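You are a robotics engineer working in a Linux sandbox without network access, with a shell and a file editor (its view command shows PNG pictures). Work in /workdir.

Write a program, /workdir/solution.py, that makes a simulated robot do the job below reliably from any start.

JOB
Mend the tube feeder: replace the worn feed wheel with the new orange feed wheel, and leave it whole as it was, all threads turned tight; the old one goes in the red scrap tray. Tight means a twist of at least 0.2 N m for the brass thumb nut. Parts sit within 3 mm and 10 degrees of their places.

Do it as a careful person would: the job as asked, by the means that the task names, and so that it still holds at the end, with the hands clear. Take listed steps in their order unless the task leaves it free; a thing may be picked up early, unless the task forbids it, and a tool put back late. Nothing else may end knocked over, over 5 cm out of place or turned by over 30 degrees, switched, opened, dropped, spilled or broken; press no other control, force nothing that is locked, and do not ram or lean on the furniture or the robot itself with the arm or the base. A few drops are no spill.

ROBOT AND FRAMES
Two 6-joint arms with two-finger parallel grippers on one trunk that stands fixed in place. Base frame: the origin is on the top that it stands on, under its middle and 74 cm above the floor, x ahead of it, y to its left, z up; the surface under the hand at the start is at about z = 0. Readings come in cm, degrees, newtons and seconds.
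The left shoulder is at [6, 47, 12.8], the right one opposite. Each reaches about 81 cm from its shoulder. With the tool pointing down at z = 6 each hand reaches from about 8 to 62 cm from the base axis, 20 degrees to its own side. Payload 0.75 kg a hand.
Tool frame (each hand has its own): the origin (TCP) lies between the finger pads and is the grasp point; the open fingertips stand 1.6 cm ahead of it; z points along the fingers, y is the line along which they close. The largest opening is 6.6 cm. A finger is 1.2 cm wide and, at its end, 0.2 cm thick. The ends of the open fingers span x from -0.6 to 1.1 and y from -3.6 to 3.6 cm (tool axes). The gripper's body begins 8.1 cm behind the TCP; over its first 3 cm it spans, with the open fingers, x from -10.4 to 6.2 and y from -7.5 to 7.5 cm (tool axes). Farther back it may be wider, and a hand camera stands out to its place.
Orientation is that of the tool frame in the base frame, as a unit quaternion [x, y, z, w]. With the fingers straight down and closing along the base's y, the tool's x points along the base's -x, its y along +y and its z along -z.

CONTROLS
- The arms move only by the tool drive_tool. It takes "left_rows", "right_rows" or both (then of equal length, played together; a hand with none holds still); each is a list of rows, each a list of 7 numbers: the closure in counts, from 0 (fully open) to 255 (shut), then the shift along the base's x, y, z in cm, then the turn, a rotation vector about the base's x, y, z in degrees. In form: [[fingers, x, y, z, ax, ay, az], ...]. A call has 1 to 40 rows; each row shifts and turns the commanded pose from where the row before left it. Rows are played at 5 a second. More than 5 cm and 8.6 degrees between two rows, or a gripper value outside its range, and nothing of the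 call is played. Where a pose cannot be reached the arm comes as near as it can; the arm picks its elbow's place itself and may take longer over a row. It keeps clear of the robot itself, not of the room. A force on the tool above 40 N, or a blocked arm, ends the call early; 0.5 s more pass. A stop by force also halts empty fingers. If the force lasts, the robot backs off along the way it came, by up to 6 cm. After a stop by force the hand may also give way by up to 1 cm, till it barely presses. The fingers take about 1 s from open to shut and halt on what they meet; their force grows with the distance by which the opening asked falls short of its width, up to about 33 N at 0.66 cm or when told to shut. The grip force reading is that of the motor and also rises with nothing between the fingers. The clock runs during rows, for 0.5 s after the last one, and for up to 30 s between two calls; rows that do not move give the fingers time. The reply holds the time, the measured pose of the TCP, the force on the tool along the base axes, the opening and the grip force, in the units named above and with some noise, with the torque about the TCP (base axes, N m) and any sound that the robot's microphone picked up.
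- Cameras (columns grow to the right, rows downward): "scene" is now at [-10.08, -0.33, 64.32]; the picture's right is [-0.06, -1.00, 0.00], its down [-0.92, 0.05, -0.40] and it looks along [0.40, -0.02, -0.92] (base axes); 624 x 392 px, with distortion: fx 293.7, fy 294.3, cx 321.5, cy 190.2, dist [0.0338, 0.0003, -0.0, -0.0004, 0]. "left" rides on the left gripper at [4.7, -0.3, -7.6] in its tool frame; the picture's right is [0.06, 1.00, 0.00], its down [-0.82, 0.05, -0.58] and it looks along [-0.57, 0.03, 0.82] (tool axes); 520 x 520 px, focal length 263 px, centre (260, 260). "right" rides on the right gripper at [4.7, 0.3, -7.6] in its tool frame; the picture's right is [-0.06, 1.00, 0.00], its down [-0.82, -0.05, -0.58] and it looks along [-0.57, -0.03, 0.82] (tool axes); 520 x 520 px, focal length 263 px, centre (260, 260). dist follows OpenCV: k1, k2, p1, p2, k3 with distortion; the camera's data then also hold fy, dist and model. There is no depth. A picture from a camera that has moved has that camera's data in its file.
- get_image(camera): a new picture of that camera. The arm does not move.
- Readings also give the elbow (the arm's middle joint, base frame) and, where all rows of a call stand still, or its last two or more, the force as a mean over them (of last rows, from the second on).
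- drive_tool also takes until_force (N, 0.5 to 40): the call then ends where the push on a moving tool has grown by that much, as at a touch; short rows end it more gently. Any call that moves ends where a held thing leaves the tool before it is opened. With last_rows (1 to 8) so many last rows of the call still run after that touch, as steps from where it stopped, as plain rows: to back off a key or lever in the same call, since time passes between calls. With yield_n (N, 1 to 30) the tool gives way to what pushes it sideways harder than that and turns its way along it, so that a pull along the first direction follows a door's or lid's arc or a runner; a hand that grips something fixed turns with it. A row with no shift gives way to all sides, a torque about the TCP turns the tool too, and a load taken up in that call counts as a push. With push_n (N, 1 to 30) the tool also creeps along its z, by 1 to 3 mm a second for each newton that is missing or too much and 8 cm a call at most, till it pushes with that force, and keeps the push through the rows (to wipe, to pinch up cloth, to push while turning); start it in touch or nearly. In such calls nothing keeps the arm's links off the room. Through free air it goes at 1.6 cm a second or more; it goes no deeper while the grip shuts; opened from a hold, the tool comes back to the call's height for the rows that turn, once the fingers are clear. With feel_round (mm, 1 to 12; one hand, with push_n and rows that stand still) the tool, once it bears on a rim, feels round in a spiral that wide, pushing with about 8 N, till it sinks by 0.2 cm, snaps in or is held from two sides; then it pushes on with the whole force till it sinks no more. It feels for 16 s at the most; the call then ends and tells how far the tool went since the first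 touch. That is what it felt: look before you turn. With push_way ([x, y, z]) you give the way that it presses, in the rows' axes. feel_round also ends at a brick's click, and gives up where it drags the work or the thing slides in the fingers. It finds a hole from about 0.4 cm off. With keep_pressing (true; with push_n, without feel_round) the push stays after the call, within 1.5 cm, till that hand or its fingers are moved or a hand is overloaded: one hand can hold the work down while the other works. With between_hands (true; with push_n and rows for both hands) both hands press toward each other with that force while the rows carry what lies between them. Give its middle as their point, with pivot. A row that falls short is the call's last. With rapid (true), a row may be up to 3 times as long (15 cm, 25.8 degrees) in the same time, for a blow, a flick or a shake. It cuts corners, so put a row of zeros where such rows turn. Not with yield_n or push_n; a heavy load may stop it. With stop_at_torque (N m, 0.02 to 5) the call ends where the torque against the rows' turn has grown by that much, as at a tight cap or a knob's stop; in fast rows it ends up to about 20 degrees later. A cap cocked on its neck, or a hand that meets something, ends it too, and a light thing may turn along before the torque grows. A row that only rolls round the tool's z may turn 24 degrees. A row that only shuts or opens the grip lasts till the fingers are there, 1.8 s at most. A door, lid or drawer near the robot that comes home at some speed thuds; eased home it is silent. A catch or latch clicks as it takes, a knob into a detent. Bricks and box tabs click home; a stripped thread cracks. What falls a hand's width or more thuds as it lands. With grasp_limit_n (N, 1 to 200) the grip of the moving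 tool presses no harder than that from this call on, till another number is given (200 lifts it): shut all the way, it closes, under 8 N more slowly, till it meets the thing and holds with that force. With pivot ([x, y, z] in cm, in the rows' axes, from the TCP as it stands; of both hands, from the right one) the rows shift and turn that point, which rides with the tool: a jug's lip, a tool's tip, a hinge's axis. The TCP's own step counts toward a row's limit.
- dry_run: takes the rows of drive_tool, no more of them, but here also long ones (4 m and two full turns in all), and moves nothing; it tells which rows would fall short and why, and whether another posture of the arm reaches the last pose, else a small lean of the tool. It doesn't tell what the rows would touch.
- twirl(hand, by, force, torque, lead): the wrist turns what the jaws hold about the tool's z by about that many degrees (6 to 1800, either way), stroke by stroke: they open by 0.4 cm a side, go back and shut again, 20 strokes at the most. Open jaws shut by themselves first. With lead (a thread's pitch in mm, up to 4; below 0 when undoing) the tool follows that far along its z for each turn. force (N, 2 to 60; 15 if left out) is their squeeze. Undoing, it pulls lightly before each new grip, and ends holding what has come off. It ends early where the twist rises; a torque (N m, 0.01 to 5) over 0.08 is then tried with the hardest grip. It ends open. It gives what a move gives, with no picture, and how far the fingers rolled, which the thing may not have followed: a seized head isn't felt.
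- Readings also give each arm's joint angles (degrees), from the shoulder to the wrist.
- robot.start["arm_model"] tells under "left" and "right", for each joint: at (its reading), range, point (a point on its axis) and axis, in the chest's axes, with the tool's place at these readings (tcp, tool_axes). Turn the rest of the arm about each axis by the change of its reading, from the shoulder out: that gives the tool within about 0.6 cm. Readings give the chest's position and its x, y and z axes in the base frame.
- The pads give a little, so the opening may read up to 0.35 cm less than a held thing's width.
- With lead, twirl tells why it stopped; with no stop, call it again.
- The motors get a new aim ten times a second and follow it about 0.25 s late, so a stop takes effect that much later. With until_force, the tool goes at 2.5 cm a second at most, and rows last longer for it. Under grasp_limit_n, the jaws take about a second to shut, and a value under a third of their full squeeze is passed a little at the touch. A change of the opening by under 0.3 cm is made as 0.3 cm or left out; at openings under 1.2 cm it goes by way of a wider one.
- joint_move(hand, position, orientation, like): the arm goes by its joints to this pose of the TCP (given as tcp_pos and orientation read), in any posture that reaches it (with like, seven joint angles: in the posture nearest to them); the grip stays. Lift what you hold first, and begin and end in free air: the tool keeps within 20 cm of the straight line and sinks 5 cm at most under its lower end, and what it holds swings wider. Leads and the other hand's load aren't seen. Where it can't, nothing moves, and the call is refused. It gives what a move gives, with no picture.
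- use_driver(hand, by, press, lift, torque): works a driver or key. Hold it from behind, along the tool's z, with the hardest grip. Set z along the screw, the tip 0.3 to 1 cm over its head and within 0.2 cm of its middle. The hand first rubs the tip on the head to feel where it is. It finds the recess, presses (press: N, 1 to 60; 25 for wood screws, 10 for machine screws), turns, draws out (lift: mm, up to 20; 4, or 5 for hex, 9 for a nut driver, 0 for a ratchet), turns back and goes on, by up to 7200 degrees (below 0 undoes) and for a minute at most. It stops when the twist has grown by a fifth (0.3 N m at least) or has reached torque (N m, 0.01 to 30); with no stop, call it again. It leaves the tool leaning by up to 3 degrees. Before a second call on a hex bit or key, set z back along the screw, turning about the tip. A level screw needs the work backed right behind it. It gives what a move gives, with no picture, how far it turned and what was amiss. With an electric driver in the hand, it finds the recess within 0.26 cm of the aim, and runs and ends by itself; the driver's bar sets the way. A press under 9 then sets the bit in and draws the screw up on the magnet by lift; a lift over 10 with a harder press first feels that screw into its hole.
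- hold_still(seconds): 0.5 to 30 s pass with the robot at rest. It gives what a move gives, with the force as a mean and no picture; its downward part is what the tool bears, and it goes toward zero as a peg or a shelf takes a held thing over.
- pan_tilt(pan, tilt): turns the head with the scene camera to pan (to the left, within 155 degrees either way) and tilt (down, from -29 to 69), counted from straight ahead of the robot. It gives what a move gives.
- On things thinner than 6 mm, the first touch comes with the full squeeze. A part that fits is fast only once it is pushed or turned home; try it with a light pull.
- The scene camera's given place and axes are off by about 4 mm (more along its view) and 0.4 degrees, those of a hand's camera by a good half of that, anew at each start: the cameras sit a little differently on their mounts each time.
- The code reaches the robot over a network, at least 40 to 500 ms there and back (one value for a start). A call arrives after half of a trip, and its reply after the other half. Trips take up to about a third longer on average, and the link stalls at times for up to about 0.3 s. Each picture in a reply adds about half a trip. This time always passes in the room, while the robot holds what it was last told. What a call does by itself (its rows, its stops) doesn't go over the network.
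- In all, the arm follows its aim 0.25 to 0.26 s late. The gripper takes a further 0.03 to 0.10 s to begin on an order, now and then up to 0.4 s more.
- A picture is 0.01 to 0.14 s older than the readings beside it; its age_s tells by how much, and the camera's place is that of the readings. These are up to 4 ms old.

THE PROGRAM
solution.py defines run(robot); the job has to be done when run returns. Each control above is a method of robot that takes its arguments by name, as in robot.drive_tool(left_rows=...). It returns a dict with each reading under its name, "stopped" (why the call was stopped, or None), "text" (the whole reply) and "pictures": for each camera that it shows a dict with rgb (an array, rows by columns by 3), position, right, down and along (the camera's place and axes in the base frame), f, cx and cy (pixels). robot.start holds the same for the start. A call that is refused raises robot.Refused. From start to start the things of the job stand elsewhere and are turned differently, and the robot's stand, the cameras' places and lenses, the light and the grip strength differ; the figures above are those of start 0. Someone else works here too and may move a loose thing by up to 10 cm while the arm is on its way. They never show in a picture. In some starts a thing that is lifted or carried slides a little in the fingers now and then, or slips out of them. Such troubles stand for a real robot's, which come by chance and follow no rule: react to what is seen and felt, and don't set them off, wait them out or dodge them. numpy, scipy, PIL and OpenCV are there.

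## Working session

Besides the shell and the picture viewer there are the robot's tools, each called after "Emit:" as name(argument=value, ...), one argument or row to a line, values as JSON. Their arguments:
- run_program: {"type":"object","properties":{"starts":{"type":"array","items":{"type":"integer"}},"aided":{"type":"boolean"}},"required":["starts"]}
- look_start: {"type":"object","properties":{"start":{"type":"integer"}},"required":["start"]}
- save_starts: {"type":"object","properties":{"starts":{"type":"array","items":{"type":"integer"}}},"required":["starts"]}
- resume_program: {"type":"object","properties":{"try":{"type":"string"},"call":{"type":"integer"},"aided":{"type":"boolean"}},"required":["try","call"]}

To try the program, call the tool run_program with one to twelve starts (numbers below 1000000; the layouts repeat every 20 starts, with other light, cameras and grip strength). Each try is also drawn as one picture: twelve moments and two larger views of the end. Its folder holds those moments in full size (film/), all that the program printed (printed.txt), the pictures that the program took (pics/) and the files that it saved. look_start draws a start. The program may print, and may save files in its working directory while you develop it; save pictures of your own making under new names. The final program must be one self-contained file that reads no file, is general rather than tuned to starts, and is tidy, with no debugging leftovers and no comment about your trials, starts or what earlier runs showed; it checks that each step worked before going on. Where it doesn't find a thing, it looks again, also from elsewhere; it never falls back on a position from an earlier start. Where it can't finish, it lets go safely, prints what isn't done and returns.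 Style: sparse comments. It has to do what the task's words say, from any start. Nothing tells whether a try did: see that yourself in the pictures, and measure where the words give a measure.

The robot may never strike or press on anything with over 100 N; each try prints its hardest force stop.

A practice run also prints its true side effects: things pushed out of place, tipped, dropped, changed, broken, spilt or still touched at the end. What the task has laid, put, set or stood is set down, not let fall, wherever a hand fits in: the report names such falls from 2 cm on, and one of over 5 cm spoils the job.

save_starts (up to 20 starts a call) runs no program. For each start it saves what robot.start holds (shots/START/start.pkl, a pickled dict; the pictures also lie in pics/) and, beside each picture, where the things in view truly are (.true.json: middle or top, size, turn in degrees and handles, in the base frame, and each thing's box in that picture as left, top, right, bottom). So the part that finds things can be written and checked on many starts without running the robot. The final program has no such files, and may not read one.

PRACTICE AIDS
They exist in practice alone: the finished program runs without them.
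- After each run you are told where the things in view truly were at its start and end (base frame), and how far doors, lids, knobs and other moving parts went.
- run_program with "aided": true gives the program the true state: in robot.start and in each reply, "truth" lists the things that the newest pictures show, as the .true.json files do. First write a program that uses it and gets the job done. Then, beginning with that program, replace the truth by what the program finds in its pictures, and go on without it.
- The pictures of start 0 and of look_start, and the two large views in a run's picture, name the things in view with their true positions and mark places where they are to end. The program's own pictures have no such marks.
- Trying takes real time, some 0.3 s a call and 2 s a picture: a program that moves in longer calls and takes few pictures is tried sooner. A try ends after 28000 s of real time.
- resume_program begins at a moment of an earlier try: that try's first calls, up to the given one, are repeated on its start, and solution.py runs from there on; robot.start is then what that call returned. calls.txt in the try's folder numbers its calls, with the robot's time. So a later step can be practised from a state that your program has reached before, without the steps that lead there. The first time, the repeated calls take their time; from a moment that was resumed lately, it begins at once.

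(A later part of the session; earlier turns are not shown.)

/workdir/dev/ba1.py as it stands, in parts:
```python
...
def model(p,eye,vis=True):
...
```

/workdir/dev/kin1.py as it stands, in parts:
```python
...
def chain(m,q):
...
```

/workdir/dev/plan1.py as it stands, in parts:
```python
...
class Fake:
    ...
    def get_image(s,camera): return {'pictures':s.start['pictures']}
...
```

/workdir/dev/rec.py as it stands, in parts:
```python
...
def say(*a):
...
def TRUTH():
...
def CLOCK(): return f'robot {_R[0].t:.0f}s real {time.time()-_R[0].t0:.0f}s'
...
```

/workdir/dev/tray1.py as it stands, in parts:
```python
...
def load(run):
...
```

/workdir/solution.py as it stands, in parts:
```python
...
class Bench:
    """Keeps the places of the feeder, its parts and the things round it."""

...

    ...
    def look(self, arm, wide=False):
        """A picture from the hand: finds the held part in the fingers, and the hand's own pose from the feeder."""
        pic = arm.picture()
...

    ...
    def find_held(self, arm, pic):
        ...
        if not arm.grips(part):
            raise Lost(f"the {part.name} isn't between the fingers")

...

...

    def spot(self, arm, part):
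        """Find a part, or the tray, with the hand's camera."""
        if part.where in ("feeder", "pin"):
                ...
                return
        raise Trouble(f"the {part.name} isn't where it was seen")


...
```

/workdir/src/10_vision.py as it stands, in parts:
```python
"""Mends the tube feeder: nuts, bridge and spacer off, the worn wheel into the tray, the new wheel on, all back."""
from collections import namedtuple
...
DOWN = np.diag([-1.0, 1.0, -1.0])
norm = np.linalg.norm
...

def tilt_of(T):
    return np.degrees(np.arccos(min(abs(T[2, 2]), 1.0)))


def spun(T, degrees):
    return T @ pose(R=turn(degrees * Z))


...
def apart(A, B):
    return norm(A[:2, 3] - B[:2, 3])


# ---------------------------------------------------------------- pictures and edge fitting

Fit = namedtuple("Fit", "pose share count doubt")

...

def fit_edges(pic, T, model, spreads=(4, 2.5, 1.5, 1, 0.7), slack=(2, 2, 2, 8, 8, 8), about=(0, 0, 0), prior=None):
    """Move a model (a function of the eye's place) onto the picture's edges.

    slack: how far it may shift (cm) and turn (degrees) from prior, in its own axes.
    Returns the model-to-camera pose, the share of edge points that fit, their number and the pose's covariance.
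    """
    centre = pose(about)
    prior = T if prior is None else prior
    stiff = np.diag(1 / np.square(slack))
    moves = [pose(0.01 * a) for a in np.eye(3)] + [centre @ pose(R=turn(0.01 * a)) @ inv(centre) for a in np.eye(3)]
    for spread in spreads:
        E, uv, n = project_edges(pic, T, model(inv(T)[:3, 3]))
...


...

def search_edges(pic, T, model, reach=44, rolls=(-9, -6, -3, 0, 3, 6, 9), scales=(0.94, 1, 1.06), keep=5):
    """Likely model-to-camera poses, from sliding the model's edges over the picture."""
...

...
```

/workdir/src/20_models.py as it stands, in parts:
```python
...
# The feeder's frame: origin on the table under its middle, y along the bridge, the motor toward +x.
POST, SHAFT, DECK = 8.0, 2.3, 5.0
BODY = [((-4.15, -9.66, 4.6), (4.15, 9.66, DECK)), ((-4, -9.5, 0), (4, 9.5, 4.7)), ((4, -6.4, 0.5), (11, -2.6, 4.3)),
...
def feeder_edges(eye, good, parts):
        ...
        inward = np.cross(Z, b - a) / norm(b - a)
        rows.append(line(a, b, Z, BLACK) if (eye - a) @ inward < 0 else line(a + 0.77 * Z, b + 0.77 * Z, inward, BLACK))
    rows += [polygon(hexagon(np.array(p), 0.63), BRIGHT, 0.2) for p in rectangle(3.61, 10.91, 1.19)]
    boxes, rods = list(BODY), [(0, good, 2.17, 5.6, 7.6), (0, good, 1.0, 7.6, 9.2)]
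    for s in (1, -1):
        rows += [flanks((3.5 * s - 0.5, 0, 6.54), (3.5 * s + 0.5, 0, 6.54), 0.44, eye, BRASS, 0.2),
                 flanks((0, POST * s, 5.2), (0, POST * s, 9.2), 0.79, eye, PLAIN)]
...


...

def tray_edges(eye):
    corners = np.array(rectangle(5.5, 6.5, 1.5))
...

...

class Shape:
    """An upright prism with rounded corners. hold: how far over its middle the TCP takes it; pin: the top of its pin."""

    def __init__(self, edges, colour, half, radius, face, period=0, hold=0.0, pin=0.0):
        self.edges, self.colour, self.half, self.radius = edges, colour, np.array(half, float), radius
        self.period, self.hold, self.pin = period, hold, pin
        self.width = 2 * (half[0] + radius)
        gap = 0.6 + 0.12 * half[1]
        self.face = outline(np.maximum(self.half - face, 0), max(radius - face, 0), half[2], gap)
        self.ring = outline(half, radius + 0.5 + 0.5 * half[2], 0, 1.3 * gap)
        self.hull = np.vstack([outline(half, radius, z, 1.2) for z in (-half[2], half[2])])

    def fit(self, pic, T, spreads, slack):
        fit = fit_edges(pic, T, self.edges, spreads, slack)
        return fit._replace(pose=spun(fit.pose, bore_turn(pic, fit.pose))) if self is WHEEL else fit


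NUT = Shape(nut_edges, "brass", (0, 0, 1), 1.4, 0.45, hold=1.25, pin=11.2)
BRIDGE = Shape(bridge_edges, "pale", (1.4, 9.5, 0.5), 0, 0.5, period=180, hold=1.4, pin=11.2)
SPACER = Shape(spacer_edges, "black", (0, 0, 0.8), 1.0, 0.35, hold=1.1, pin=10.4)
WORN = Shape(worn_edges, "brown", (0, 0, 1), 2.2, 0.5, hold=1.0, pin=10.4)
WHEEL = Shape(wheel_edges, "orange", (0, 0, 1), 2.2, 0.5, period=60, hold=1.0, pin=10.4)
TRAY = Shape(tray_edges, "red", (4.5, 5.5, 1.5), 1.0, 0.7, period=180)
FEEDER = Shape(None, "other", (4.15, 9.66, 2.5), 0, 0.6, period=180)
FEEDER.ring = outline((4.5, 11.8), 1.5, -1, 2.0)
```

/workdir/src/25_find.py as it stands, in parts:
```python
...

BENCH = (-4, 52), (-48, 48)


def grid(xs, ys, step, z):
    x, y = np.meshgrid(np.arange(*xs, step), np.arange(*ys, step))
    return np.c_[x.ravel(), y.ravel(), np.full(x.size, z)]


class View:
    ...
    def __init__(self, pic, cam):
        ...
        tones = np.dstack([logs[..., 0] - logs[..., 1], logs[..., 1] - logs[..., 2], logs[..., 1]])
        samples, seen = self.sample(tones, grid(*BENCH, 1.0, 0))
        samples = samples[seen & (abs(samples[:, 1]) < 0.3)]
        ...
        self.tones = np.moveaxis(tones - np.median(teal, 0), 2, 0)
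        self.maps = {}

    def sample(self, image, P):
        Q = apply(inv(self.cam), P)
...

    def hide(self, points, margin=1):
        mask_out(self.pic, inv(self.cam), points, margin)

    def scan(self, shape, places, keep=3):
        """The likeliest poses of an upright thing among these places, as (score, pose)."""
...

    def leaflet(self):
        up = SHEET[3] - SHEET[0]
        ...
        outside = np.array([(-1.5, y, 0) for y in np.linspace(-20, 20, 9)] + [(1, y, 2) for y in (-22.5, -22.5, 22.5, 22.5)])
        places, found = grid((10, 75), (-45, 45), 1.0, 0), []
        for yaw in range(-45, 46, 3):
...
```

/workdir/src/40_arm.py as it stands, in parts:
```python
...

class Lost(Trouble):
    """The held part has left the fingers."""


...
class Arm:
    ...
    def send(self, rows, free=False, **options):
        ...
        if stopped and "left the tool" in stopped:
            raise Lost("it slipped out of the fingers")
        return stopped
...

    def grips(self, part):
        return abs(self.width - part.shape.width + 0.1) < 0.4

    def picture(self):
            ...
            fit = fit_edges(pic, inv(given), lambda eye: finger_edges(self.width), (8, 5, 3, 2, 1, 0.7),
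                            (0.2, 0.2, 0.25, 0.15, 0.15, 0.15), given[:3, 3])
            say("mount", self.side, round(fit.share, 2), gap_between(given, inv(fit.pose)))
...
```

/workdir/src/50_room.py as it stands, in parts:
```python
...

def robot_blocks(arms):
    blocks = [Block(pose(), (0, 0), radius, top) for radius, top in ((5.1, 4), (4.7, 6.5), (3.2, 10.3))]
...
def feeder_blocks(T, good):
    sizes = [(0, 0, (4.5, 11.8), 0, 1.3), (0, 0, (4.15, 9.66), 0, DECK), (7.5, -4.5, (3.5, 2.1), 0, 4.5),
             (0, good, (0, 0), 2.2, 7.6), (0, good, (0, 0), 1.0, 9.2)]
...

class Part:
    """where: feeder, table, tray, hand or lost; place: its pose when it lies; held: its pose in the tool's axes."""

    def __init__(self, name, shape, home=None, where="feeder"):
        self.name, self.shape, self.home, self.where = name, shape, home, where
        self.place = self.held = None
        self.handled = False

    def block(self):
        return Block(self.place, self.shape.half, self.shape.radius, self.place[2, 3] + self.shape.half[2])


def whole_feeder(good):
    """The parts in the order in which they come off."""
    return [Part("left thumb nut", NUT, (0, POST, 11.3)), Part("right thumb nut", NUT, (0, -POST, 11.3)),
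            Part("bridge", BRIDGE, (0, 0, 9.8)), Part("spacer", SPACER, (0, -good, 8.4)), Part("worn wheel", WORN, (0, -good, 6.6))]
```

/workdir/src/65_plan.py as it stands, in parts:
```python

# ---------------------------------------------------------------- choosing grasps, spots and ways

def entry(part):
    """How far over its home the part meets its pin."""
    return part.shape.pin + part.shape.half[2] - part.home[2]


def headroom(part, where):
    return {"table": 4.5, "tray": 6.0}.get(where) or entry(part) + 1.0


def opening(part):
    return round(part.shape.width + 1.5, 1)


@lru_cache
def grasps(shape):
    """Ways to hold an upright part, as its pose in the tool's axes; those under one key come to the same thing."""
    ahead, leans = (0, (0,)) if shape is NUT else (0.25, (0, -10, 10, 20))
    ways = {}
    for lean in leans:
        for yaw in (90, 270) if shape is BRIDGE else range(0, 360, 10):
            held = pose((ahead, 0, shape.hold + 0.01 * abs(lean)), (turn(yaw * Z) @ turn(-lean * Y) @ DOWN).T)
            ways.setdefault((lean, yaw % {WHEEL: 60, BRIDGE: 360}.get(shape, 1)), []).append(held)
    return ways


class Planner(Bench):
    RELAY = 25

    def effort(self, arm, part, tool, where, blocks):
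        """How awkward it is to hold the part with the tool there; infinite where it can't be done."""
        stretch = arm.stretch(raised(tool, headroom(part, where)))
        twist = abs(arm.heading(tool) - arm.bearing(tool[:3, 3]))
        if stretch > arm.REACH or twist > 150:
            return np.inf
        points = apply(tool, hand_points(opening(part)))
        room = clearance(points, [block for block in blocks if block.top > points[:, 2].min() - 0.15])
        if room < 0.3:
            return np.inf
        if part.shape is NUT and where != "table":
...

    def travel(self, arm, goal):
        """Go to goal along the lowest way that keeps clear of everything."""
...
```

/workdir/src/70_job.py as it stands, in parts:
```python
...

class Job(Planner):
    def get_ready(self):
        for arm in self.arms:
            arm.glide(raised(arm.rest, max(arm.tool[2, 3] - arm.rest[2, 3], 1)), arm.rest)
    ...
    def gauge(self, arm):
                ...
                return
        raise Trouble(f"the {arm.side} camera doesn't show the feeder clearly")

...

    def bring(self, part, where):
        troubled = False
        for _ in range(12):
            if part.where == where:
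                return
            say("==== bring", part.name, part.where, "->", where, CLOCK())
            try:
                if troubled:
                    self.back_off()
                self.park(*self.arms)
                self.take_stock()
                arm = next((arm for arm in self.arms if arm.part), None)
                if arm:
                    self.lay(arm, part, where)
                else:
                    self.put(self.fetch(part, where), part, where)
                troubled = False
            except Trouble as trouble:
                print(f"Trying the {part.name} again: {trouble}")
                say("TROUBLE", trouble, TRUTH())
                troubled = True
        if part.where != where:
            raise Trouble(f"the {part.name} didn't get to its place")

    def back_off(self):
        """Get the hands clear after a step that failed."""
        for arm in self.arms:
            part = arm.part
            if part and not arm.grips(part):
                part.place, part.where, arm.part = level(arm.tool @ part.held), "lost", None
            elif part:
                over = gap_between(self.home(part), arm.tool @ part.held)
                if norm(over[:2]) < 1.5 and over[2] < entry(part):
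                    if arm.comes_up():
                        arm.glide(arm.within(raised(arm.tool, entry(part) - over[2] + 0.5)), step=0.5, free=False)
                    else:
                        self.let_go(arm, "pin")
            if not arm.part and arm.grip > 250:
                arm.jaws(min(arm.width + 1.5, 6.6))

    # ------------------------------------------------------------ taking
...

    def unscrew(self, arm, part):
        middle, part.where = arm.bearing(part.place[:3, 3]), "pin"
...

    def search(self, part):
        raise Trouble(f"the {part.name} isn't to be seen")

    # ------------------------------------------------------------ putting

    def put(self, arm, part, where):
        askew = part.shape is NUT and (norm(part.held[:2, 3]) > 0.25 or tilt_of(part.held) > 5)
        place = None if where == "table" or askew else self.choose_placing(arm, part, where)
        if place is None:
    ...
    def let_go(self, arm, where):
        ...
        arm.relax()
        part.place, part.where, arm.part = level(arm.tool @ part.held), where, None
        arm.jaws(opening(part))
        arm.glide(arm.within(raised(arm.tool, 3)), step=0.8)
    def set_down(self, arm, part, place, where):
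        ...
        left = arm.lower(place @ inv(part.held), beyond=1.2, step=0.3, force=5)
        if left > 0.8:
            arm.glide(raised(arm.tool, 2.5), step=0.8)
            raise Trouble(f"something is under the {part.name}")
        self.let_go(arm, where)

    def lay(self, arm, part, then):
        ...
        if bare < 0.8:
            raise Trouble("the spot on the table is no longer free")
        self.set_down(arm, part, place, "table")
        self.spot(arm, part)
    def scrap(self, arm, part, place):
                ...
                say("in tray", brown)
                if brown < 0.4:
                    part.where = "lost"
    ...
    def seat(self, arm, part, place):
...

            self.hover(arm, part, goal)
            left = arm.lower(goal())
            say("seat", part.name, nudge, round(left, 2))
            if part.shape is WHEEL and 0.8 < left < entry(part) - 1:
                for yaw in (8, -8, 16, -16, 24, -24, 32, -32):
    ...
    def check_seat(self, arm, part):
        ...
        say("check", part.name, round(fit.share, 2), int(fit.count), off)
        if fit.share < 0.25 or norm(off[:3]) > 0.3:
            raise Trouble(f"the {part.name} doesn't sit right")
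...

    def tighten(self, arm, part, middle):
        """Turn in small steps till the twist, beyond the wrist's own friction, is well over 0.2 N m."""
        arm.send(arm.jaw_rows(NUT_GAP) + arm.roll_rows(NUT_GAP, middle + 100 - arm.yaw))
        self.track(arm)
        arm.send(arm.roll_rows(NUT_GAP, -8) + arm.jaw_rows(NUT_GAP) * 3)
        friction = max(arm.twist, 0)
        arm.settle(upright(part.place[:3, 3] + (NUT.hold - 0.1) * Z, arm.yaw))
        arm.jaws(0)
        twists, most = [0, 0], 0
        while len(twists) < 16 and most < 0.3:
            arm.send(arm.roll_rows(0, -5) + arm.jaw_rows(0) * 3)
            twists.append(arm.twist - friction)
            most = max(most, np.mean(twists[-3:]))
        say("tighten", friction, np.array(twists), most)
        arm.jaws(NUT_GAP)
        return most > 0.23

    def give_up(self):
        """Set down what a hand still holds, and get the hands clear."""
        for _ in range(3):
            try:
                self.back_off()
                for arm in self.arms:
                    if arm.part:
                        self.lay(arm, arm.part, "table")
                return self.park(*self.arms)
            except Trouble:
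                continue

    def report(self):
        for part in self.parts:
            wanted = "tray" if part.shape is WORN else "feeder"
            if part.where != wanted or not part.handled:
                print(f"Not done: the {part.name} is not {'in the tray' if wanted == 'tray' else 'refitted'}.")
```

```bash
cd /workdir; for s in 22 23 24 25 26 27 28 30 31 32 33 34; do echo "=== $s"; grep -B1 "TROUBLE" runs/011_start$s/log.txt | grep -v "^--" | cut -c1-150 | head -8; done; python3 - <<'EOF'
import pickle
log,views=pickle.load(open('/workdir/runs/011_start31/log.pkl','rb'))
t=[o for n,k,o,p in log if n=='get_image'][-1]['truth']
for x in t: print(x)
EOF
```

```text
=== 22
[78 p12] drive_tool STOPPED stopped in row 26 (left hand): the held thing left the tool; the commanded pose is now the measured one
[78 p12] TROUBLE it slipped out of the fingers O[10.1,21.9,1.0]/2/0 O[13.0,-2.3,6.6]/-90/0 B[13.0,0.0,9.8]/-90/0 N[13.0,8.0,14.0]/138/0 N[13.0,-8.0,11
[237 p42] drive_tool STOPPED stopped in row 5 (left hand): the held thing left the tool; the commanded pose is now the measured one
[237 p42] TROUBLE it slipped out of the fingers O[10.1,21.9,1.0]/2/0 S[26.2,3.9,5.3]/-75/1 O[13.0,-2.3,6.6]/-90/0 S[13.0,-2.3,8.4]/-90/0 B[25.9,21.7,0
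=== 23
=== 24
=== 25
=== 26
=== 27
[206 p30]   lower 0.74 1.14 11.1 [0.14 0.25]
[207 p30] TROUBLE something is under the bridge O[26.3,29.2,1.0]/-11/0 O[28.0,-7.3,6.6]/-90/0 B[16.3,-3.8,1.7]/-90/5 N[28.0,14.1,1.0]/9/0 N[16.2,-13.8
[218 p33]   lower 0.86 1.39 17.3 [ 0.29 -0.06]
[219 p33] TROUBLE something is under the bridge O[26.3,29.2,1.0]/-11/0 S[28.0,-2.7,8.4]/-90/0 O[28.0,-7.3,6.6]/-90/0 S[28.0,-7.3,8.4]/-90/0 B[16.4,-18
[230 p36]   lower 0.91 1.36 21.3 [-0.   -0.04]
[231 p36] TROUBLE something is under the bridge O[26.3,29.2,1.0]/-11/0 S[28.0,-2.7,8.4]/-90/0 O[28.0,-7.3,6.6]/-90/0 S[28.0,-7.3,8.4]/-90/0 B[16.0,-17
[242 p39]   lower 0.72 1.15 21.5 [-0.07 -0.33]
[243 p39] TROUBLE something is under the bridge O[26.3,29.2,1.0]/-11/0 S[28.0,-2.7,8.4]/-90/0 O[28.0,-7.3,6.6]/-90/0 S[28.0,-7.3,8.4]/-90/0 B[16.0,-18
=== 28
=== 30
=== 31
[187 p29] drive_tool STOPPED stopped in row 5 (left hand): the held thing left the tool; the commanded pose is now the measured one
[187 p29] TROUBLE it slipped out of the fingers O[7.7,30.9,1.0]/76/0 O[13.0,2.7,6.6]/-90/0 B[20.7,23.5,5.3]/0/1 N[24.6,13.3,1.0]/6/0 N[24.6,-8.7,1.0]/
[203 p33] drive_tool STOPPED stopped in row 8 (left hand): the held thing left the tool; the commanded pose is now the measured one
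[203 p33] TROUBLE it slipped out of the fingers O[7.7,30.9,1.0]/76/0 S[13.0,7.3,8.4]/-90/0 O[13.0,2.7,6.6]/-90/0 S[13.0,2.7,8.4]/-90/0 B[20.8,23.4,0.5
[454 p91] drive_tool STOPPED stopped in row 8 (right hand): the held thing left the tool; the commanded pose is now the measured one
[454 p91] TROUBLE it slipped out of the fingers O[13.0,7.3,6.6]/91/0 O[13.0,2.7,6.6]/-90/0 B[13.0,5.0,9.8]/-90/0 N[24.6,13.3,1.0]/6/0 N[24.6,-8.7,1.0]
[470 p95]   find brass 0.78 0.41 38 [18.6  -5.88  0.99] 60.0
[470 p95] TROUBLE the right thumb nut isn't where it was seen O[13.0,7.3,6.6]/91/0 O[13.0,2.7,6.6]/-90/0 B[13.0,5.0,9.8]/-90/0 N[24.6,13.3,1.0]/6/0 N[
=== 32
=== 33
=== 34
[87 p13] drive_tool STOPPED stopped in row 5 (left hand): the held thing left the tool; the commanded pose is now the measured one
[87 p13] TROUBLE it slipped out of the fingers O[18.5,5.9,1.0]/26/0 O[28.0,-7.3,6.6]/-90/0 B[28.0,-5.0,9.8]/-90/0 N[27.9,14.1,5.7]/6/1 N[28.0,-13.0,11
[185 p25] drive_tool STOPPED stopped in row 3 (right hand): the held thing left the tool; the commanded pose is now the measured one
[185 p25] TROUBLE it slipped out of the fingers O[18.5,5.9,1.0]/26/0 O[28.0,-7.3,6.6]/-90/0 B[28.0,-5.0,9.8]/-90/0 N[28.0,18.0,1.0]/6/0 N[28.0,-13.0,1
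[189 p26] stock right thumb nut MISSING
[189 p26] TROUBLE the right thumb nut isn't to be seen O[18.5,5.9,1.0]/26/0 O[28.0,-7.3,6.6]/-90/0 B[28.0,-5.0,9.8]/-90/0 N[28.0,18.0,1.0]/6/0 N[60.4,
[190 p27] stock right thumb nut MISSING
[190 p27] TROUBLE the right thumb nut isn't to be seen O[18.5,5.9,1.0]/26/0 O[28.0,-7.3,6.6]/-90/0 B[28.0,-5.0,9.8]/-90/0 N[28.0,18.0,1.0]/6/0 N[60.4,
{'name': 'orange feed wheel', 'centre': [13.0, 7.3, 6.6], 'size': [4.4, 4.4, 2.0], 'yaw': 91.0, 'tilt': 0, 'foot_top_z': [5.6, 7.6]}
{'name': 'orange feed wheel', 'centre': [13.0, 2.7, 6.6], 'size': [4.4, 4.4, 2.0], 'yaw': -90.0, 'tilt': 0, 'foot_top_z': [5.6, 7.6]}
{'name': 'bearing bridge', 'centre': [13.0, 5.0, 9.8], 'size': [19.0, 2.8, 1.0], 'yaw': -90.0, 'tilt': 0, 'foot_top_z': [9.3, 10.3]}
{'name': 'brass thumb nut', 'centre': [24.6, 13.3, 1.0], 'size': [2.8, 2.8, 2.0], 'yaw': 6.0, 'tilt': 0, 'foot_top_z': [0.0, 2.0]}
{'name': 'brass thumb nut', 'centre': [26.3, -30.7, 1.0], 'size': [2.8, 2.8, 2.0], 'yaw': 89.0, 'tilt': 180, 'foot_top_z': [0.0, 2.0]}
{'name': 'worn feed wheel', 'centre': [15.0, -21.9, 1.4], 'size': [4.4, 4.4, 2.0], 'yaw': -105.0, 'tilt': 0, 'foot_top_z': [0.4, 2.4]}
{'name': 'scrap', 'top': [15.0, -22.0, 0.4], 'size': [12.4, 10.4], 'yaw': -90.0}
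{'name': 'red scrap tray', 'centre': [15.0, -22.0, 1.5], 'size': [13.0, 11.0, 3.0], 'yaw': -90.0, 'tilt': 0, 'foot_top_z': [0.0, 3.0]}
{'name': 'leaflet', 'centre': [47.0, 13.0, 13.3], 'size': [42.0, 19.3, 26.5], 'yaw': -82.0, 'tilt': 0, 'foot_top_z': [0.0, 26.5]}
```

```bash
cd /workdir; cat dev/tray1.py dev/dv.py dev/show.py dev/plan1.py; ls runs/011_start31/pics | wc -l; du -sh runs; df -h . | tail -1
```

```text
exec(open('/workdir/dev/dv.py').read())
def load(run):
    log,views=pickle.load(open(f'/workdir/runs/{run}/log.pkl','rb'))
    fs=[f for f in sorted(glob.glob(f'/workdir/runs/{run}/pics/*.png'),key=lambda f:int(f.split('/')[-1].split('_')[0])) if not f.split('/')[-1].startswith('000')]
    ims=[l for l in log if l[0]=='get_image']
    def get(i):
        n,k,o,p=ims[i]; d=dict(p[k['camera']]); d['rgb']=cv2.imread(fs[i])[...,::-1]
        return Picture(d),views.get(i),o
    return get
if __name__=='__main__':
  out=[]
  for run,idx in (('010_start1',(45,46,47)),('010_start18',(53,54,55))):
    get=load(run)
    for i in idx:
        pic,v,o=get(i); mask_fingers(pic,v['mount'],v['width'])
        t=[t for t in o['truth'] if t['name']=='red scrap tray'][0]; 
        if i==idx[0]: print(t)
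        for n,w,pl,h in v['parts']:
            if n==v['held']: mask_out(pic,inv(v['mount'])@h,WORN.hull,3)
        view=View(pic,v['tool']@v['mount'])
        T=pose(t['centre'])
        fit=view.fit(tray_edges,T,(1,1,.25,1,1,10),(14,10,7,4,2.5,1.5,1,.7))
        print(i,fit.share,fit.count,gap_between(T,fit.pose))
        out.append(draw(pic,inv(view.cam)@fit.pose,tray_edges(None),1))
  sheet(out,3)
import glob, pickle, sys, json
VERB=[True]
def say(*a):
    if VERB[0]: print(*a)
def TRUTH(): return ''
def CLOCK(): return ''
for f in sorted(glob.glob('/workdir/src/[0-7]*.py')): exec(compile(open(f).read(), f, 'exec'))
np.set_printoptions(precision=2, suppress=True, linewidth=170)
def draw(pic, T, E, scale=2, im=None, col=(0,255,0), gamma=.8):
    if im is None:
        im=cv2.resize((255*(pic.rgb/255.)**gamma).astype(np.uint8),None,fx=scale,fy=scale,interpolation=cv2.INTER_CUBIC)
    E,uv,n=project_edges(pic,T,E)
    if len(E)==0: return im
    off,st=match_edges(pic,E,uv,n,.7)
    for p,o,s in zip(uv,off,st):
        q=np.rint((p+.5)*scale-.5).astype(int)
        c=col if s>.3 and abs(o)<.8 else (255,0,255)
        cv2.rectangle(im,(q[0],q[1]),(q[0]+1,q[1]+1),c,-1)
    return im
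def sheet(ims, cols, path='/workdir/view/a.png'):
    ims=list(ims)
    while len(ims)%cols: ims.append(np.zeros_like(ims[0]))
    cv2.imwrite(path, np.vstack([np.hstack(ims[i:i+cols]) for i in range(0,len(ims),cols)])[...,::-1])
def tool_of(o,side): return pose(o[side+'_tcp_pos'],Rotation.from_quat(o[side+'_orientation']).as_matrix())
import sys,glob,cv2,numpy as np
run=sys.argv[1]; sel=sys.argv[2]; cols=int(sys.argv[3]) if len(sys.argv)>3 else 3
crop=eval(sys.argv[4]) if len(sys.argv)>4 else (0,520,0,520,1)
fs=[f for f in sorted(glob.glob(f'/workdir/runs/{run}/pics/*.png'),key=lambda f:int(f.split('/')[-1].split('_')[0])) if not f.split('/')[-1].startswith('000')]
print(len(fs)); idx=eval(sel); ims=[]
for i in idx:
    im=cv2.imread(fs[i])
    if 'scene' in fs[i]: im=cv2.resize(im[:,116:508],(520,520))
    else: im=im[::-1,::-1]
    im=im[crop[0]:crop[1],crop[2]:crop[3]]; im=cv2.resize((255*(im/255.)**.8).astype(np.uint8),None,fx=crop[4],fy=crop[4],interpolation=cv2.INTER_CUBIC if crop[4]>1 else cv2.INTER_AREA)
    cv2.putText(im,f'{i}:'+fs[i].split('/')[-1][:-4],(4,16),0,.5,(0,255,255)); ims.append(im)
while len(ims)%cols: ims.append(0*ims[0])
cv2.imwrite('/workdir/view/a.png',np.vstack([np.hstack(ims[i:i+cols]) for i in range(0,len(ims),cols)]))
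# offline: perception on start pictures + planning of the whole sequence with a fake robot
from dv import *
import time
class Fake:
    class Refused(Exception): pass
    def __init__(s,st): s.start=st
    def get_image(s,camera): return {'pictures':s.start['pictures']}
    def dry_run(s,**k): return {'text':'every row is in reach'}
def teleport(arm,*goals,**k):
    for A,B in zip([arm.tool,*goals],goals):
        for T in arm.between(A,B,4):
            arm.q,ok=arm.joints_for(T,arm.q); assert ok,T
    arm.aim=arm.tool
Arm.glide=teleport
for s in eval(sys.argv[1]):
    t0=time.time(); VERB[0]=False
    j=Job(Fake(pickle.load(open(f'/workdir/shots/{s}/start.pkl','rb'))))
    for a in j.arms: a.glide(a.rest)
    assert j.find_feeder(); j.take_stock(); out=[]
    print('START',s,j.feeder[:2,3],j.good,'tray',j.tray.place[:2,3]-j.feeder[:2,3],round(yaw_of(j.tray.place)),'wheel',j.parts[-1].place[:2,3],'leaf',j.leaflet[:2,3],round(yaw_of(j.leaflet)))
    *upper,worn,new=j.parts
    try:
      for part,where in [(p,'table') for p in upper]+[(worn,'tray')]+[(p,'feeder') for p in [new]+upper[::-1]]:
        for _ in range(3):
            if part.where==where: break
            arm,held=j.choose_grasp(part,where); arm.width=opening(part)
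            j.travel(arm,raised(part.place,headroom(part,part.where))@inv(held)); y0=arm.yaw
            part.held,part.where,arm.part=held,'hand',part; arm.width=part.shape.width
            place=None if where=='table' else j.choose_placing(arm,part,where); w=where
            if place is None: place=j.choose_spot(arm,part,where); w='table'
            j.travel(arm,raised(place,headroom(part,w))@inv(held))
            out.append(f"{part.name[:6]}:{arm.side[0]}{y0:.0f}/{tilt_of(held):.0f}>{w[:2]}{arm.yaw:.0f}"+(f"({place[0,3]:.0f},{place[1,3]:.0f})" if w=='table' else ''))
            part.place,part.where,arm.part=place,w,None; j.park(arm)
    except Trouble as e: out.append(f'TROUBLE {part.name} {e}')
    print('   ',' '.join(out),f'{time.time()-t0:.0f}s',flush=True)
    if len(sys.argv)>2:
        print([(p.name,p.where) for p in j.parts])
        o=j.picks(part,part.place,part.where,j.onward(part,where),j.blocks(part)); print(len(o),[(round(e,1),a.side,round(yaw_of(part.place@inv(h)))) for e,a,h in o[:5]])
        for a in j.arms: print(a.tool,a.q)
        tool=part.place@inv(grasps(part.shape)[18]); print(tool,[round(float(clearance(apply(tool,hand_points(3.5)),[b])),1) for b in j.blocks(part)])
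298
1.2G	runs
/dev/vda        252G  2.8G   79G   4% /
```

```bash
cd /workdir; grep -n "TROUBLE\|stock right\|spot right\|find brass" runs/011_start31/log.txt | sed -n '20,60p' | cut -c1-130; grep -A3 "TROUBLE" runs/011_start34/log.txt | grep -o "N\[[^ ]*" | head -8 | tr '\n' ' '; python3 dev/show.py 011_start31 "[92,93,94,95,96,97]" 3 "(0,520,0,520,0.8)"
```

```text
185:[191 p30]   find brass 0.97 0.82 91 [23.88 -7.94  0.95] 0.0
186:[191 p30]   find brass 0.96 0.82 91 [23.87 -7.93  0.96] 59.8
187:[191 p30] stock right thumb nut 1.5 [23.88 -7.94  0.95] 60
209:[203 p33] TROUBLE it slipped out of the fingers O[7.7,30.9,1.0]/76/0 S[13.0,7.3,8.4]/-90/0 O[13.0,2.7,6.6]/-90/0 S[13.0,2.7,8.
216:[207 p34]   find brass 1.0 0.77 85 [23.79 14.01  0.95] 0.0
217:[207 p34]   find brass 0.98 0.77 85 [23.79 14.01  0.95] -60.0
219:[207 p34]   find brass 0.97 0.82 91 [23.88 -7.94  0.95] 0.0
220:[207 p34]   find brass 0.96 0.82 91 [23.87 -7.93  0.96] 59.8
221:[207 p34] stock right thumb nut 1.5 [23.88 -7.94  0.95] 60
266:[238 p42]   find brass 1.0 0.77 85 [23.79 14.01  0.95] 0.0
267:[238 p42]   find brass 0.99 0.77 85 [23.79 14.01  0.95] -60.0
269:[238 p42]   find brass 0.96 0.82 91 [23.88 -7.94  0.95] 0.0
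270:[238 p42]   find brass 0.95 0.82 91 [23.87 -7.93  0.96] 59.8
271:[238 p42] stock right thumb nut 1.5 [23.88 -7.94  0.95] 60
311:[270 p50]   find brass 1.0 0.77 85 [23.79 14.01  0.95] 0.0
312:[270 p50]   find brass 0.99 0.77 85 [23.79 14.01  0.95] -60.0
314:[270 p50]   find brass 0.97 0.83 91 [23.88 -7.94  0.95] 0.0
315:[270 p50]   find brass 0.96 0.82 91 [23.87 -7.93  0.96] 59.8
316:[270 p50] stock right thumb nut 1.5 [23.88 -7.94  0.95] 60
357:[306 p58]   find brass 1.0 0.77 85 [23.79 14.01  0.95] 0.0
358:[306 p58]   find brass 0.99 0.77 85 [23.79 14.01  0.95] -60.0
360:[306 p58]   find brass 0.97 0.82 91 [23.88 -7.94  0.95] 0.0
361:[306 p58]   find brass 0.96 0.82 91 [23.87 -7.94  0.96] 59.8
362:[306 p58] stock right thumb nut 1.5 [23.88 -7.94  0.95] 60
421:[352 p68]   find brass 1.0 0.77 85 [23.79 14.01  0.95] 0.0
422:[352 p68]   find brass 0.99 0.77 85 [23.79 14.    0.95] -60.0
424:[352 p68]   find brass 0.97 0.83 91 [23.88 -7.94  0.95] 0.0
425:[352 p68]   find brass 0.96 0.82 91 [23.88 -7.94  0.96] 59.8
426:[352 p68] stock right thumb nut 1.5 [23.88 -7.94  0.95] 60
481:[398 p78]   find brass 1.0 0.77 85 [23.79 14.01  0.95] 0.0
482:[398 p78]   find brass 0.99 0.77 85 [23.79 14.01  0.95] -60.0
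484:[398 p78]   find brass 0.96 0.83 91 [23.88 -7.94  0.95] 0.0
485:[398 p78]   find brass 0.95 0.82 91 [23.87 -7.93  0.96] 59.8
486:[398 p78] stock right thumb nut 1.5 [23.88 -7.94  0.95] 60
531:[440 p88]   find brass 1.0 0.77 85 [23.79 14.01  0.95] 0.0
532:[440 p88]   find brass 0.99 0.77 85 [23.79 14.01  0.95] -60.0
534:[440 p88]   find brass 0.97 0.82 91 [23.88 -7.94  0.95] 0.0
535:[440 p88]   find brass 0.96 0.82 91 [23.87 -7.94  0.96] 59.8
536:[440 p88] stock right thumb nut 1.5 [23.88 -7.94  0.95] 60
540:[445 p89]   find brass 1.0 0.81 87 [24.04 -8.09  1.12] -0.0
541:[445 p89]   find brass 0.18 0.09 8 [22.98 -6.54  0.99] 0.0
N[27.9,14.1,5.7]/6/1 N[28.0,-13.0,11.3]/-90/0 N[28.0,18.0,1.0]/6/0 N[28.0,-13.0,11.3]/-90/0 N[28.0,18.0,1.0]/6/0 N[60.4,-54.4,-73.0]/-134/180 N[28.0,18.0,1.0]/6/0 N[60.4,-54.4,-73.0]/-134/180 146
```

View /workdir/view/a.png

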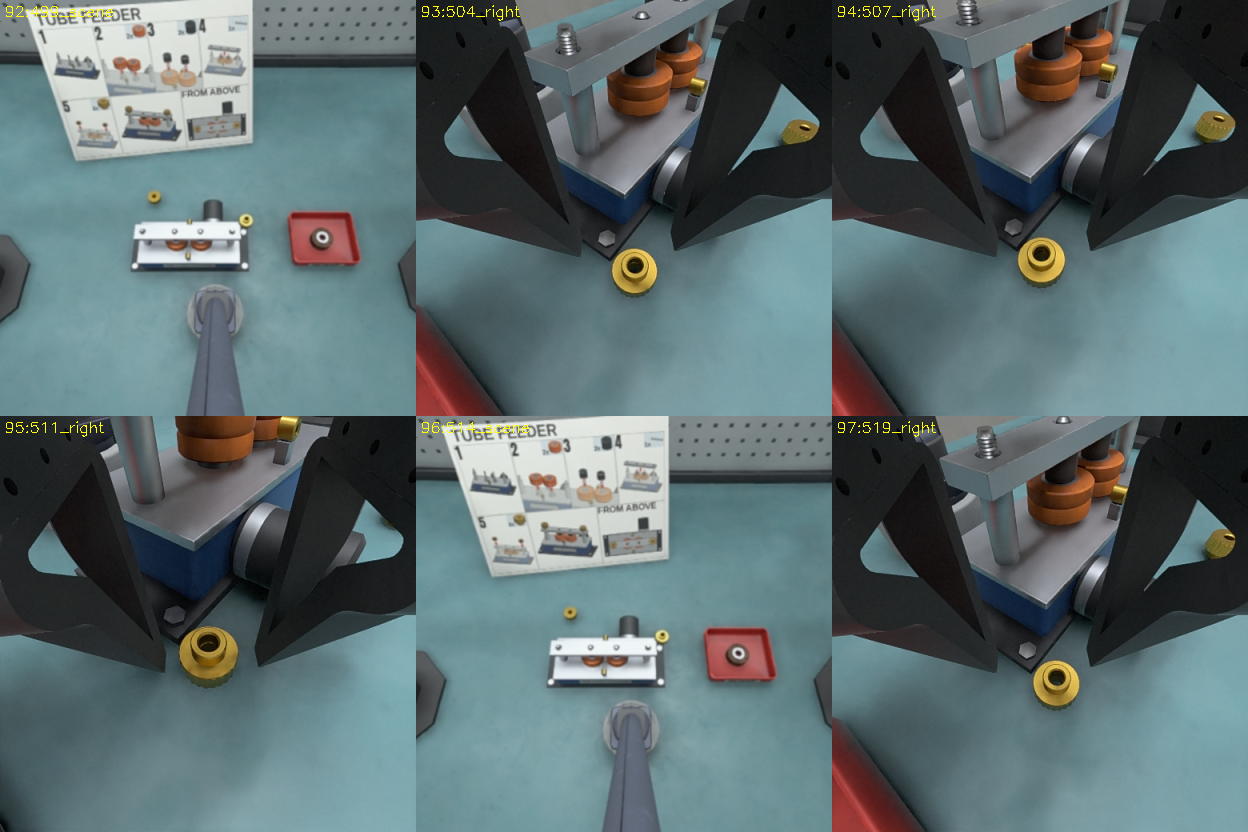

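```bash
cd /workdir; cp -r src src_v1; python3 - <<'EOF'
import re
def sub(path, a, b, n=1):
    s=open(path).read(); assert s.count(a)>=1, (path,a)
    if n==1: assert s.count(a)==1,(path,a,s.count(a))
    open(path,'w').write(s.replace(a,b))
v='src/10_vision.py'
sub(v,'''def tilt_of(T):
    return np.degrees(np.arccos(min(abs(T[2, 2]), 1.0)))
''','''def tilt_of(T):
    return np.degrees(np.arccos(np.clip(T[2, 2], -1, 1)))


def lean_of(tool):
    return 180 - tilt_of(tool)
''')
sub(v,'''    return norm(A[:2, 3] - B[:2, 3])
''','''    return norm(A[:2, 3] - B[:2, 3])


def alike(A, B, degrees=10):
    return apart(A, B) < 1 and norm(gap_between(A, B)[3:]) < degrees
''')
sub(v,'slack=(2, 2, 2, 8, 8, 8), about=(0, 0, 0), prior=None):','slack=(2, 2, 2, 8, 8, 8), centre=pose()):')
sub(v,'''and turn (degrees) from prior, in its own axes.''','''and turn (degrees), about and along the axes of centre, a pose in the model.''')
sub(v,'''    centre = pose(about)
    prior = T if prior is None else prior
    stiff = np.diag(1 / np.square(slack))
    moves = [pose(0.01 * a) for a in np.eye(3)] + [centre @ pose(R=turn(0.01 * a)) @ inv(centre) for a in np.eye(3)]
''','''    prior, stiff = T, np.diag(1 / np.square(slack))
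    moves = [centre @ moved(pose(), 0.01 * a) @ inv(centre) for a in np.eye(6)]
''')
m='src/20_models.py'
s=open(m).read(); i=s.index('class Shape:')
s=s[:i]+'''class Shape:
    """A prism with rounded corners.

    hold: how far over its middle the TCP takes it; pin: the top of its pin;
    rests: the tilts at which it lies still, each with the number of new grips that bring it upright from there.
    """

    def __init__(self, edges, colour, half, radius, face, period=0, hold=0.0, pin=0.0, rests=((0, 0),), profile=None):
        self.edges, self.colour, self.half, self.radius = edges, colour, np.array(half, float), radius
        self.period, self.hold, self.pin, self.rests = period, hold, pin, dict(rests)
        self.width = 2 * (half[0] + radius)
        self.reversible = profile is None
        gap = 0.6 + 0.12 * half[1]
        self.face = outline(np.maximum(self.half - face, 0), max(radius - face, 0), half[2], gap)
        self.ring = outline(half, radius + 0.5 + 0.5 * half[2], 0, 1.3 * gap)
        self.hull = np.vstack([outline(half, r, z, 1.2) for r, z in profile or ((radius, -half[2]), (radius, half[2]))])

    def fit(self, pic, T, spreads, slack, centre=pose()):
        fit = fit_edges(pic, T, self.edges, spreads, slack, centre)
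        return fit._replace(pose=spun(fit.pose, bore_turn(pic, fit.pose))) if self is WHEEL else fit

    def span(self, held):
        """Its width between the fingers."""
        return self.width if abs(held[1, 2]) < 0.7 else 2 * self.half[2]

    def foot(self, T):
        return apply(T, self.hull)[:, 2].min()

    def stood(self, T, floor):
        return raised(T, floor - self.foot(T))

    def postures(self):
        full = 180 if self.reversible else 360
        return [turn(yaw * Z) @ turn(tilt * Y) for tilt in self.rests if tilt < full
                for yaw in (range(0, full, 30) if tilt % 180 else [0])]

    def plain(self, T, last):
        """Of the poses that look like T, the one nearest to last; a tilted one has its y level."""
        if self.reversible and T[:3, 2] @ last[:3, 2] < 0:
            T = T @ pose(R=turn(180 * Y))
        tilt, yaw = tilt_of(T), np.degrees(np.arctan2(T[1, 2], T[0, 2]))
        change = wrap(yaw_of(T) - yaw_of(last), self.period) if self.period else 0
        if abs(wrap(tilt, 180)) < (3 if self.half[1] else 7):
            tilt, yaw = 0 if self.reversible or tilt < 90 else 180, yaw_of(last) + change
        elif self.half[1]:
            return spun(T, yaw_of(last) + change - yaw_of(T))
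        return pose(T[:3, 3], turn(yaw * Z) @ turn(tilt * Y))


ROLLS = ((0, 0), (180, 0), (90, 1))
NUT = Shape(nut_edges, "brass", (0, 0, 1), 1.4, 0.45, hold=1.25, pin=11.2,
            rests=((0, 0), (90, 1), (180, 2), (47, 1)), profile=((0.75, -1), (1.4, -0.3), (1.4, 1)))
BRIDGE = Shape(bridge_edges, "pale", (1.4, 9.5, 0.5), 0, 0.5, period=180, hold=1.4, pin=11.2)
SPACER = Shape(spacer_edges, "black", (0, 0, 0.8), 1.0, 0.35, hold=1.1, pin=10.4, rests=ROLLS)
WORN = Shape(worn_edges, "brown", (0, 0, 1), 2.2, 0.5, hold=1.0, pin=10.4, rests=ROLLS)
WHEEL = Shape(wheel_edges, "orange", (0, 0, 1), 2.2, 0.5, period=60, hold=1.0, pin=10.4, rests=ROLLS)
TRAY = Shape(tray_edges, "red", (4.5, 5.5, 1.5), 1.0, 0.7, period=180)
FEEDER = Shape(None, "other", (4.15, 9.66, 2.5), 0, 0.6, period=180)
FEEDER.ring = outline((4.5, 11.8), 1.5, -1, 2.0)
'''
open(m,'w').write(s)
sub(m,'POST, SHAFT, DECK = 8.0, 2.3, 5.0','POST, SHAFT, DECK, PLATE = 8.0, 2.3, 5.0, 0.77\nMIDDLE = pose(6 * Z)')
sub(m,'line(a + 0.77 * Z, b + 0.77 * Z, inward, BLACK)','line(a + PLATE * Z, b + PLATE * Z, inward, BLACK)')

f='src/25_find.py'
s=open(f).read(); i=s.index('    def scan(self'); j=s.index('    def leaflet(self)')
s=s[:i]+'''    def stands_out(self, shape, ring, anywhere):
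        bare = self.mean("table", ring, 0.5)
        return np.maximum(bare, 0.7 * (1 - self.mean(shape.colour, ring, 0.4))) if anywhere else bare

    def scan(self, shape, places, anywhere=False):
        """The likeliest upright poses of a thing on these places, by colour; anywhere: not just on the bare table."""
        places = places + shape.half[2] * Z
        inner = shape.face if shape.half[1] == 0 else shape.face[::4] * (0.5, 0.1, 1)
        places = places[self.mean(shape.colour, places[:, None] + inner) > 0.3]
        yaws = np.arange(0, 180, 5.0) if shape.half[1] else [0.0]
        scores = np.zeros((len(places), len(yaws)))
        for k, yaw in enumerate(yaws):
            face, ring = (places[:, None] + points @ turn(yaw * Z).T for points in (shape.face, shape.ring))
            scores[:, k] = self.mean(shape.colour, face) * self.stands_out(shape, ring, anywhere)
        found = []
        while len(found) < 3 and scores.size and scores.max() > 0.2:
            i, k = np.unravel_index(scores.argmax(), scores.shape)
            near = norm(places - places[i], axis=1) < shape.width * 0.7
            peak = near & (scores[:, k] > scores[i, k] - 0.04)
            found.append(pose(places[peak].mean(0), turn(yaws[k] * Z)))
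            scores[near] = 0
        return found

    def fit(self, edges, T, slack, centre=pose()):
        fit = fit_edges(self.pic, inv(self.cam) @ T, edges, slack=slack, centre=centre)
        return fit._replace(pose=self.cam @ fit.pose)

    def locate(self, shape, T, slack, reach=0.15):
        """Fit a thing that is within about reach (cm) of a pose; slack is in base axes."""
        px = self.pic.f[0] / norm(T[:3, 3] - self.cam[:3, 3])
        spreads = [s for s in (14, 10, 7, 4, 2.5, 1.5) if s < reach * px] + [1, 0.7]
        fit = shape.fit(self.pic, inv(self.cam) @ T, spreads, slack, pose(R=T[:3, :3].T))
        return fit._replace(pose=self.cam @ fit.pose)

    def find(self, shape, places, last=None):
        """The fit of a thing that stands upright on the table, on one of these places or where it was; or None."""
        best, found = 0.0, None
        starts = self.scan(shape, places)
        if shape is TRAY:
            starts += [spun(T, 90) for T in starts]
        for T in starts + ([] if last is None else [level(last, shape.half[2])]):
            fit = self.locate(shape, T, (0.7, 0.7, 0.25, 1, 1, 10), 0.9 if shape is TRAY else 0.42)
            score = self.mean(shape.colour, apply(fit.pose, shape.face)) * self.mean("table", apply(fit.pose, shape.ring), 0.5)
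            say("  find", shape.colour, round(score, 2), round(fit.share, 2), int(fit.count), fit.pose[:3, 3], round(yaw_of(fit.pose), 1))
            if fit.share > 0.7 and fit.count > 45:
                score = max(score, 0.31)
            if score > 0.3 and fit.share > 0.42 and score * fit.share > best:
                best, found = score * fit.share, fit._replace(pose=shape.plain(level(fit.pose), T if last is None else last))
        return found

    def merit(self, shape, fit):
        colour = self.mean(shape.colour, apply(fit.pose, shape.face))
        return fit.share * ramp(fit.count, 0, 50) ** 0.5 * ramp(colour, -0.5, 0.6)

    def find_fallen(self, shape, places, last=None):
        """The best fit of a thing that lies in any posture on one of these places, or as it did; or None."""
        floor, eye, starts = places[0, 2], self.cam[:3, 3], []
        for T in self.scan(shape, places, anywhere=True):
            ray = T[:3, 3] + shape.half[2] * Z - eye
            for R in shape.postures():
                S = shape.stood(T @ pose(R=R), floor)
                starts.append(pose(eye + ray * (S[2, 3] + 0.4 - eye[2]) / ray[2] - 0.4 * Z, S[:3, :3]))
        if last is not None:
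            starts.append(shape.stood(last, floor))
        fits = [self.locate(shape, T, (0.7, 0.7, 0.25, 1, 1, 15), 0.42) for T in starts]
        fits = sorted(fits, key=lambda fit: -self.merit(shape, fit))[:3]
        if not fits:
            return None
        leaning = [self.locate(shape, fit.pose, (0.7, 0.7, 0.5, 15, 15, 15), 0.42) for fit in fits]
        say("  fallen", shape.colour, floor, [(round(self.merit(shape, f), 2), round(f.share, 2), int(f.count), round(tilt_of(f.pose))) for f in fits + leaning], fits[0].pose[:3, 3])
        leaning = max(leaning, key=lambda fit: self.merit(shape, fit))
        best = leaning if self.merit(shape, leaning) > self.merit(shape, fits[0]) + 0.08 else fits[0]
        return best if self.merit(shape, best) > 0.42 else None

'''+s[j:]
s=s.replace('''BENCH = (-4, 52), (-48, 48)


def grid(xs, ys, step, z):
    x, y = np.meshgrid(np.arange(*xs, step), np.arange(*ys, step))
    return np.c_[x.ravel(), y.ravel(), np.full(x.size, z)]
''','''BENCH, WHOLE_BENCH = ((-4, 52), (-48, 48)), ((-10, 62), (-80, 80))


def grid(xs, ys, step, z=0.0):
    x, y = np.meshgrid(np.arange(*xs, step), np.arange(*ys, step))
    return np.c_[x.ravel(), y.ravel(), np.full(x.size, z)]


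def places_for(shape, last=None, radius=100, floor=0.0, area=BENCH):
    places = grid(*area, 0.6 if shape.half[1] else 0.3, floor)
    return places if last is None else places[norm(places[:, :2] - last[:2, 3], axis=1) < radius]
''')
s=s.replace('grid(*BENCH, 1.0, 0))','grid(*BENCH, 1.0))').replace('grid((10, 75), (-45, 45), 1.0, 0)','grid((10, 75), (-45, 45), 1.0)')
s=s.replace('''        self.maps = {}

''','''        self.maps, self.free = {}, pic.free

''',1)
s=s.replace('''    def hide(self, points, margin=1):
        mask_out(self.pic, inv(self.cam), points, margin)
''','''    def hide(self, hulls):
        """Leave out what these hulls cover, in place of what was left out before."""
        self.pic.free = self.free.copy()
        for hull in hulls:
            mask_out(self.pic, inv(self.cam), hull, 1)
''')
open(f,'w').write(s)

a='src/40_arm.py'
sub(a,'''class Lost(Trouble):
    """The held part has left the fingers."""
''','''class Slipped(Trouble):
    """The held part has left the fingers."""


class Hopeless(Trouble):
    """Trying again won't help."""
''')
sub(a,'raise Lost(','raise Slipped(')
sub(a,'''    def grips(self, part):
        return abs(self.width - part.shape.width + 0.1) < 0.4''','''    def grips(self, width):
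        return abs(self.width - width + 0.1) < 0.4''')
sub(a,'(0.2, 0.2, 0.25, 0.15, 0.15, 0.15), given[:3, 3])','(0.2, 0.2, 0.25, 0.15, 0.15, 0.15), pose(given[:3, 3]))')

r='src/50_room.py'
sub(r,'''def robot_blocks(arms):''','''def clears(tool, width, floor, tips):
    """Whether the hand is over a floor, with its fingertips at least that high."""
    points = hand_points(width)
    return (apply(tool, points)[:, 2] - floor > np.interp(-points[:, 2], (-1.6, 6), (tips, 0.7))).all()


def robot_blocks(arms):''')
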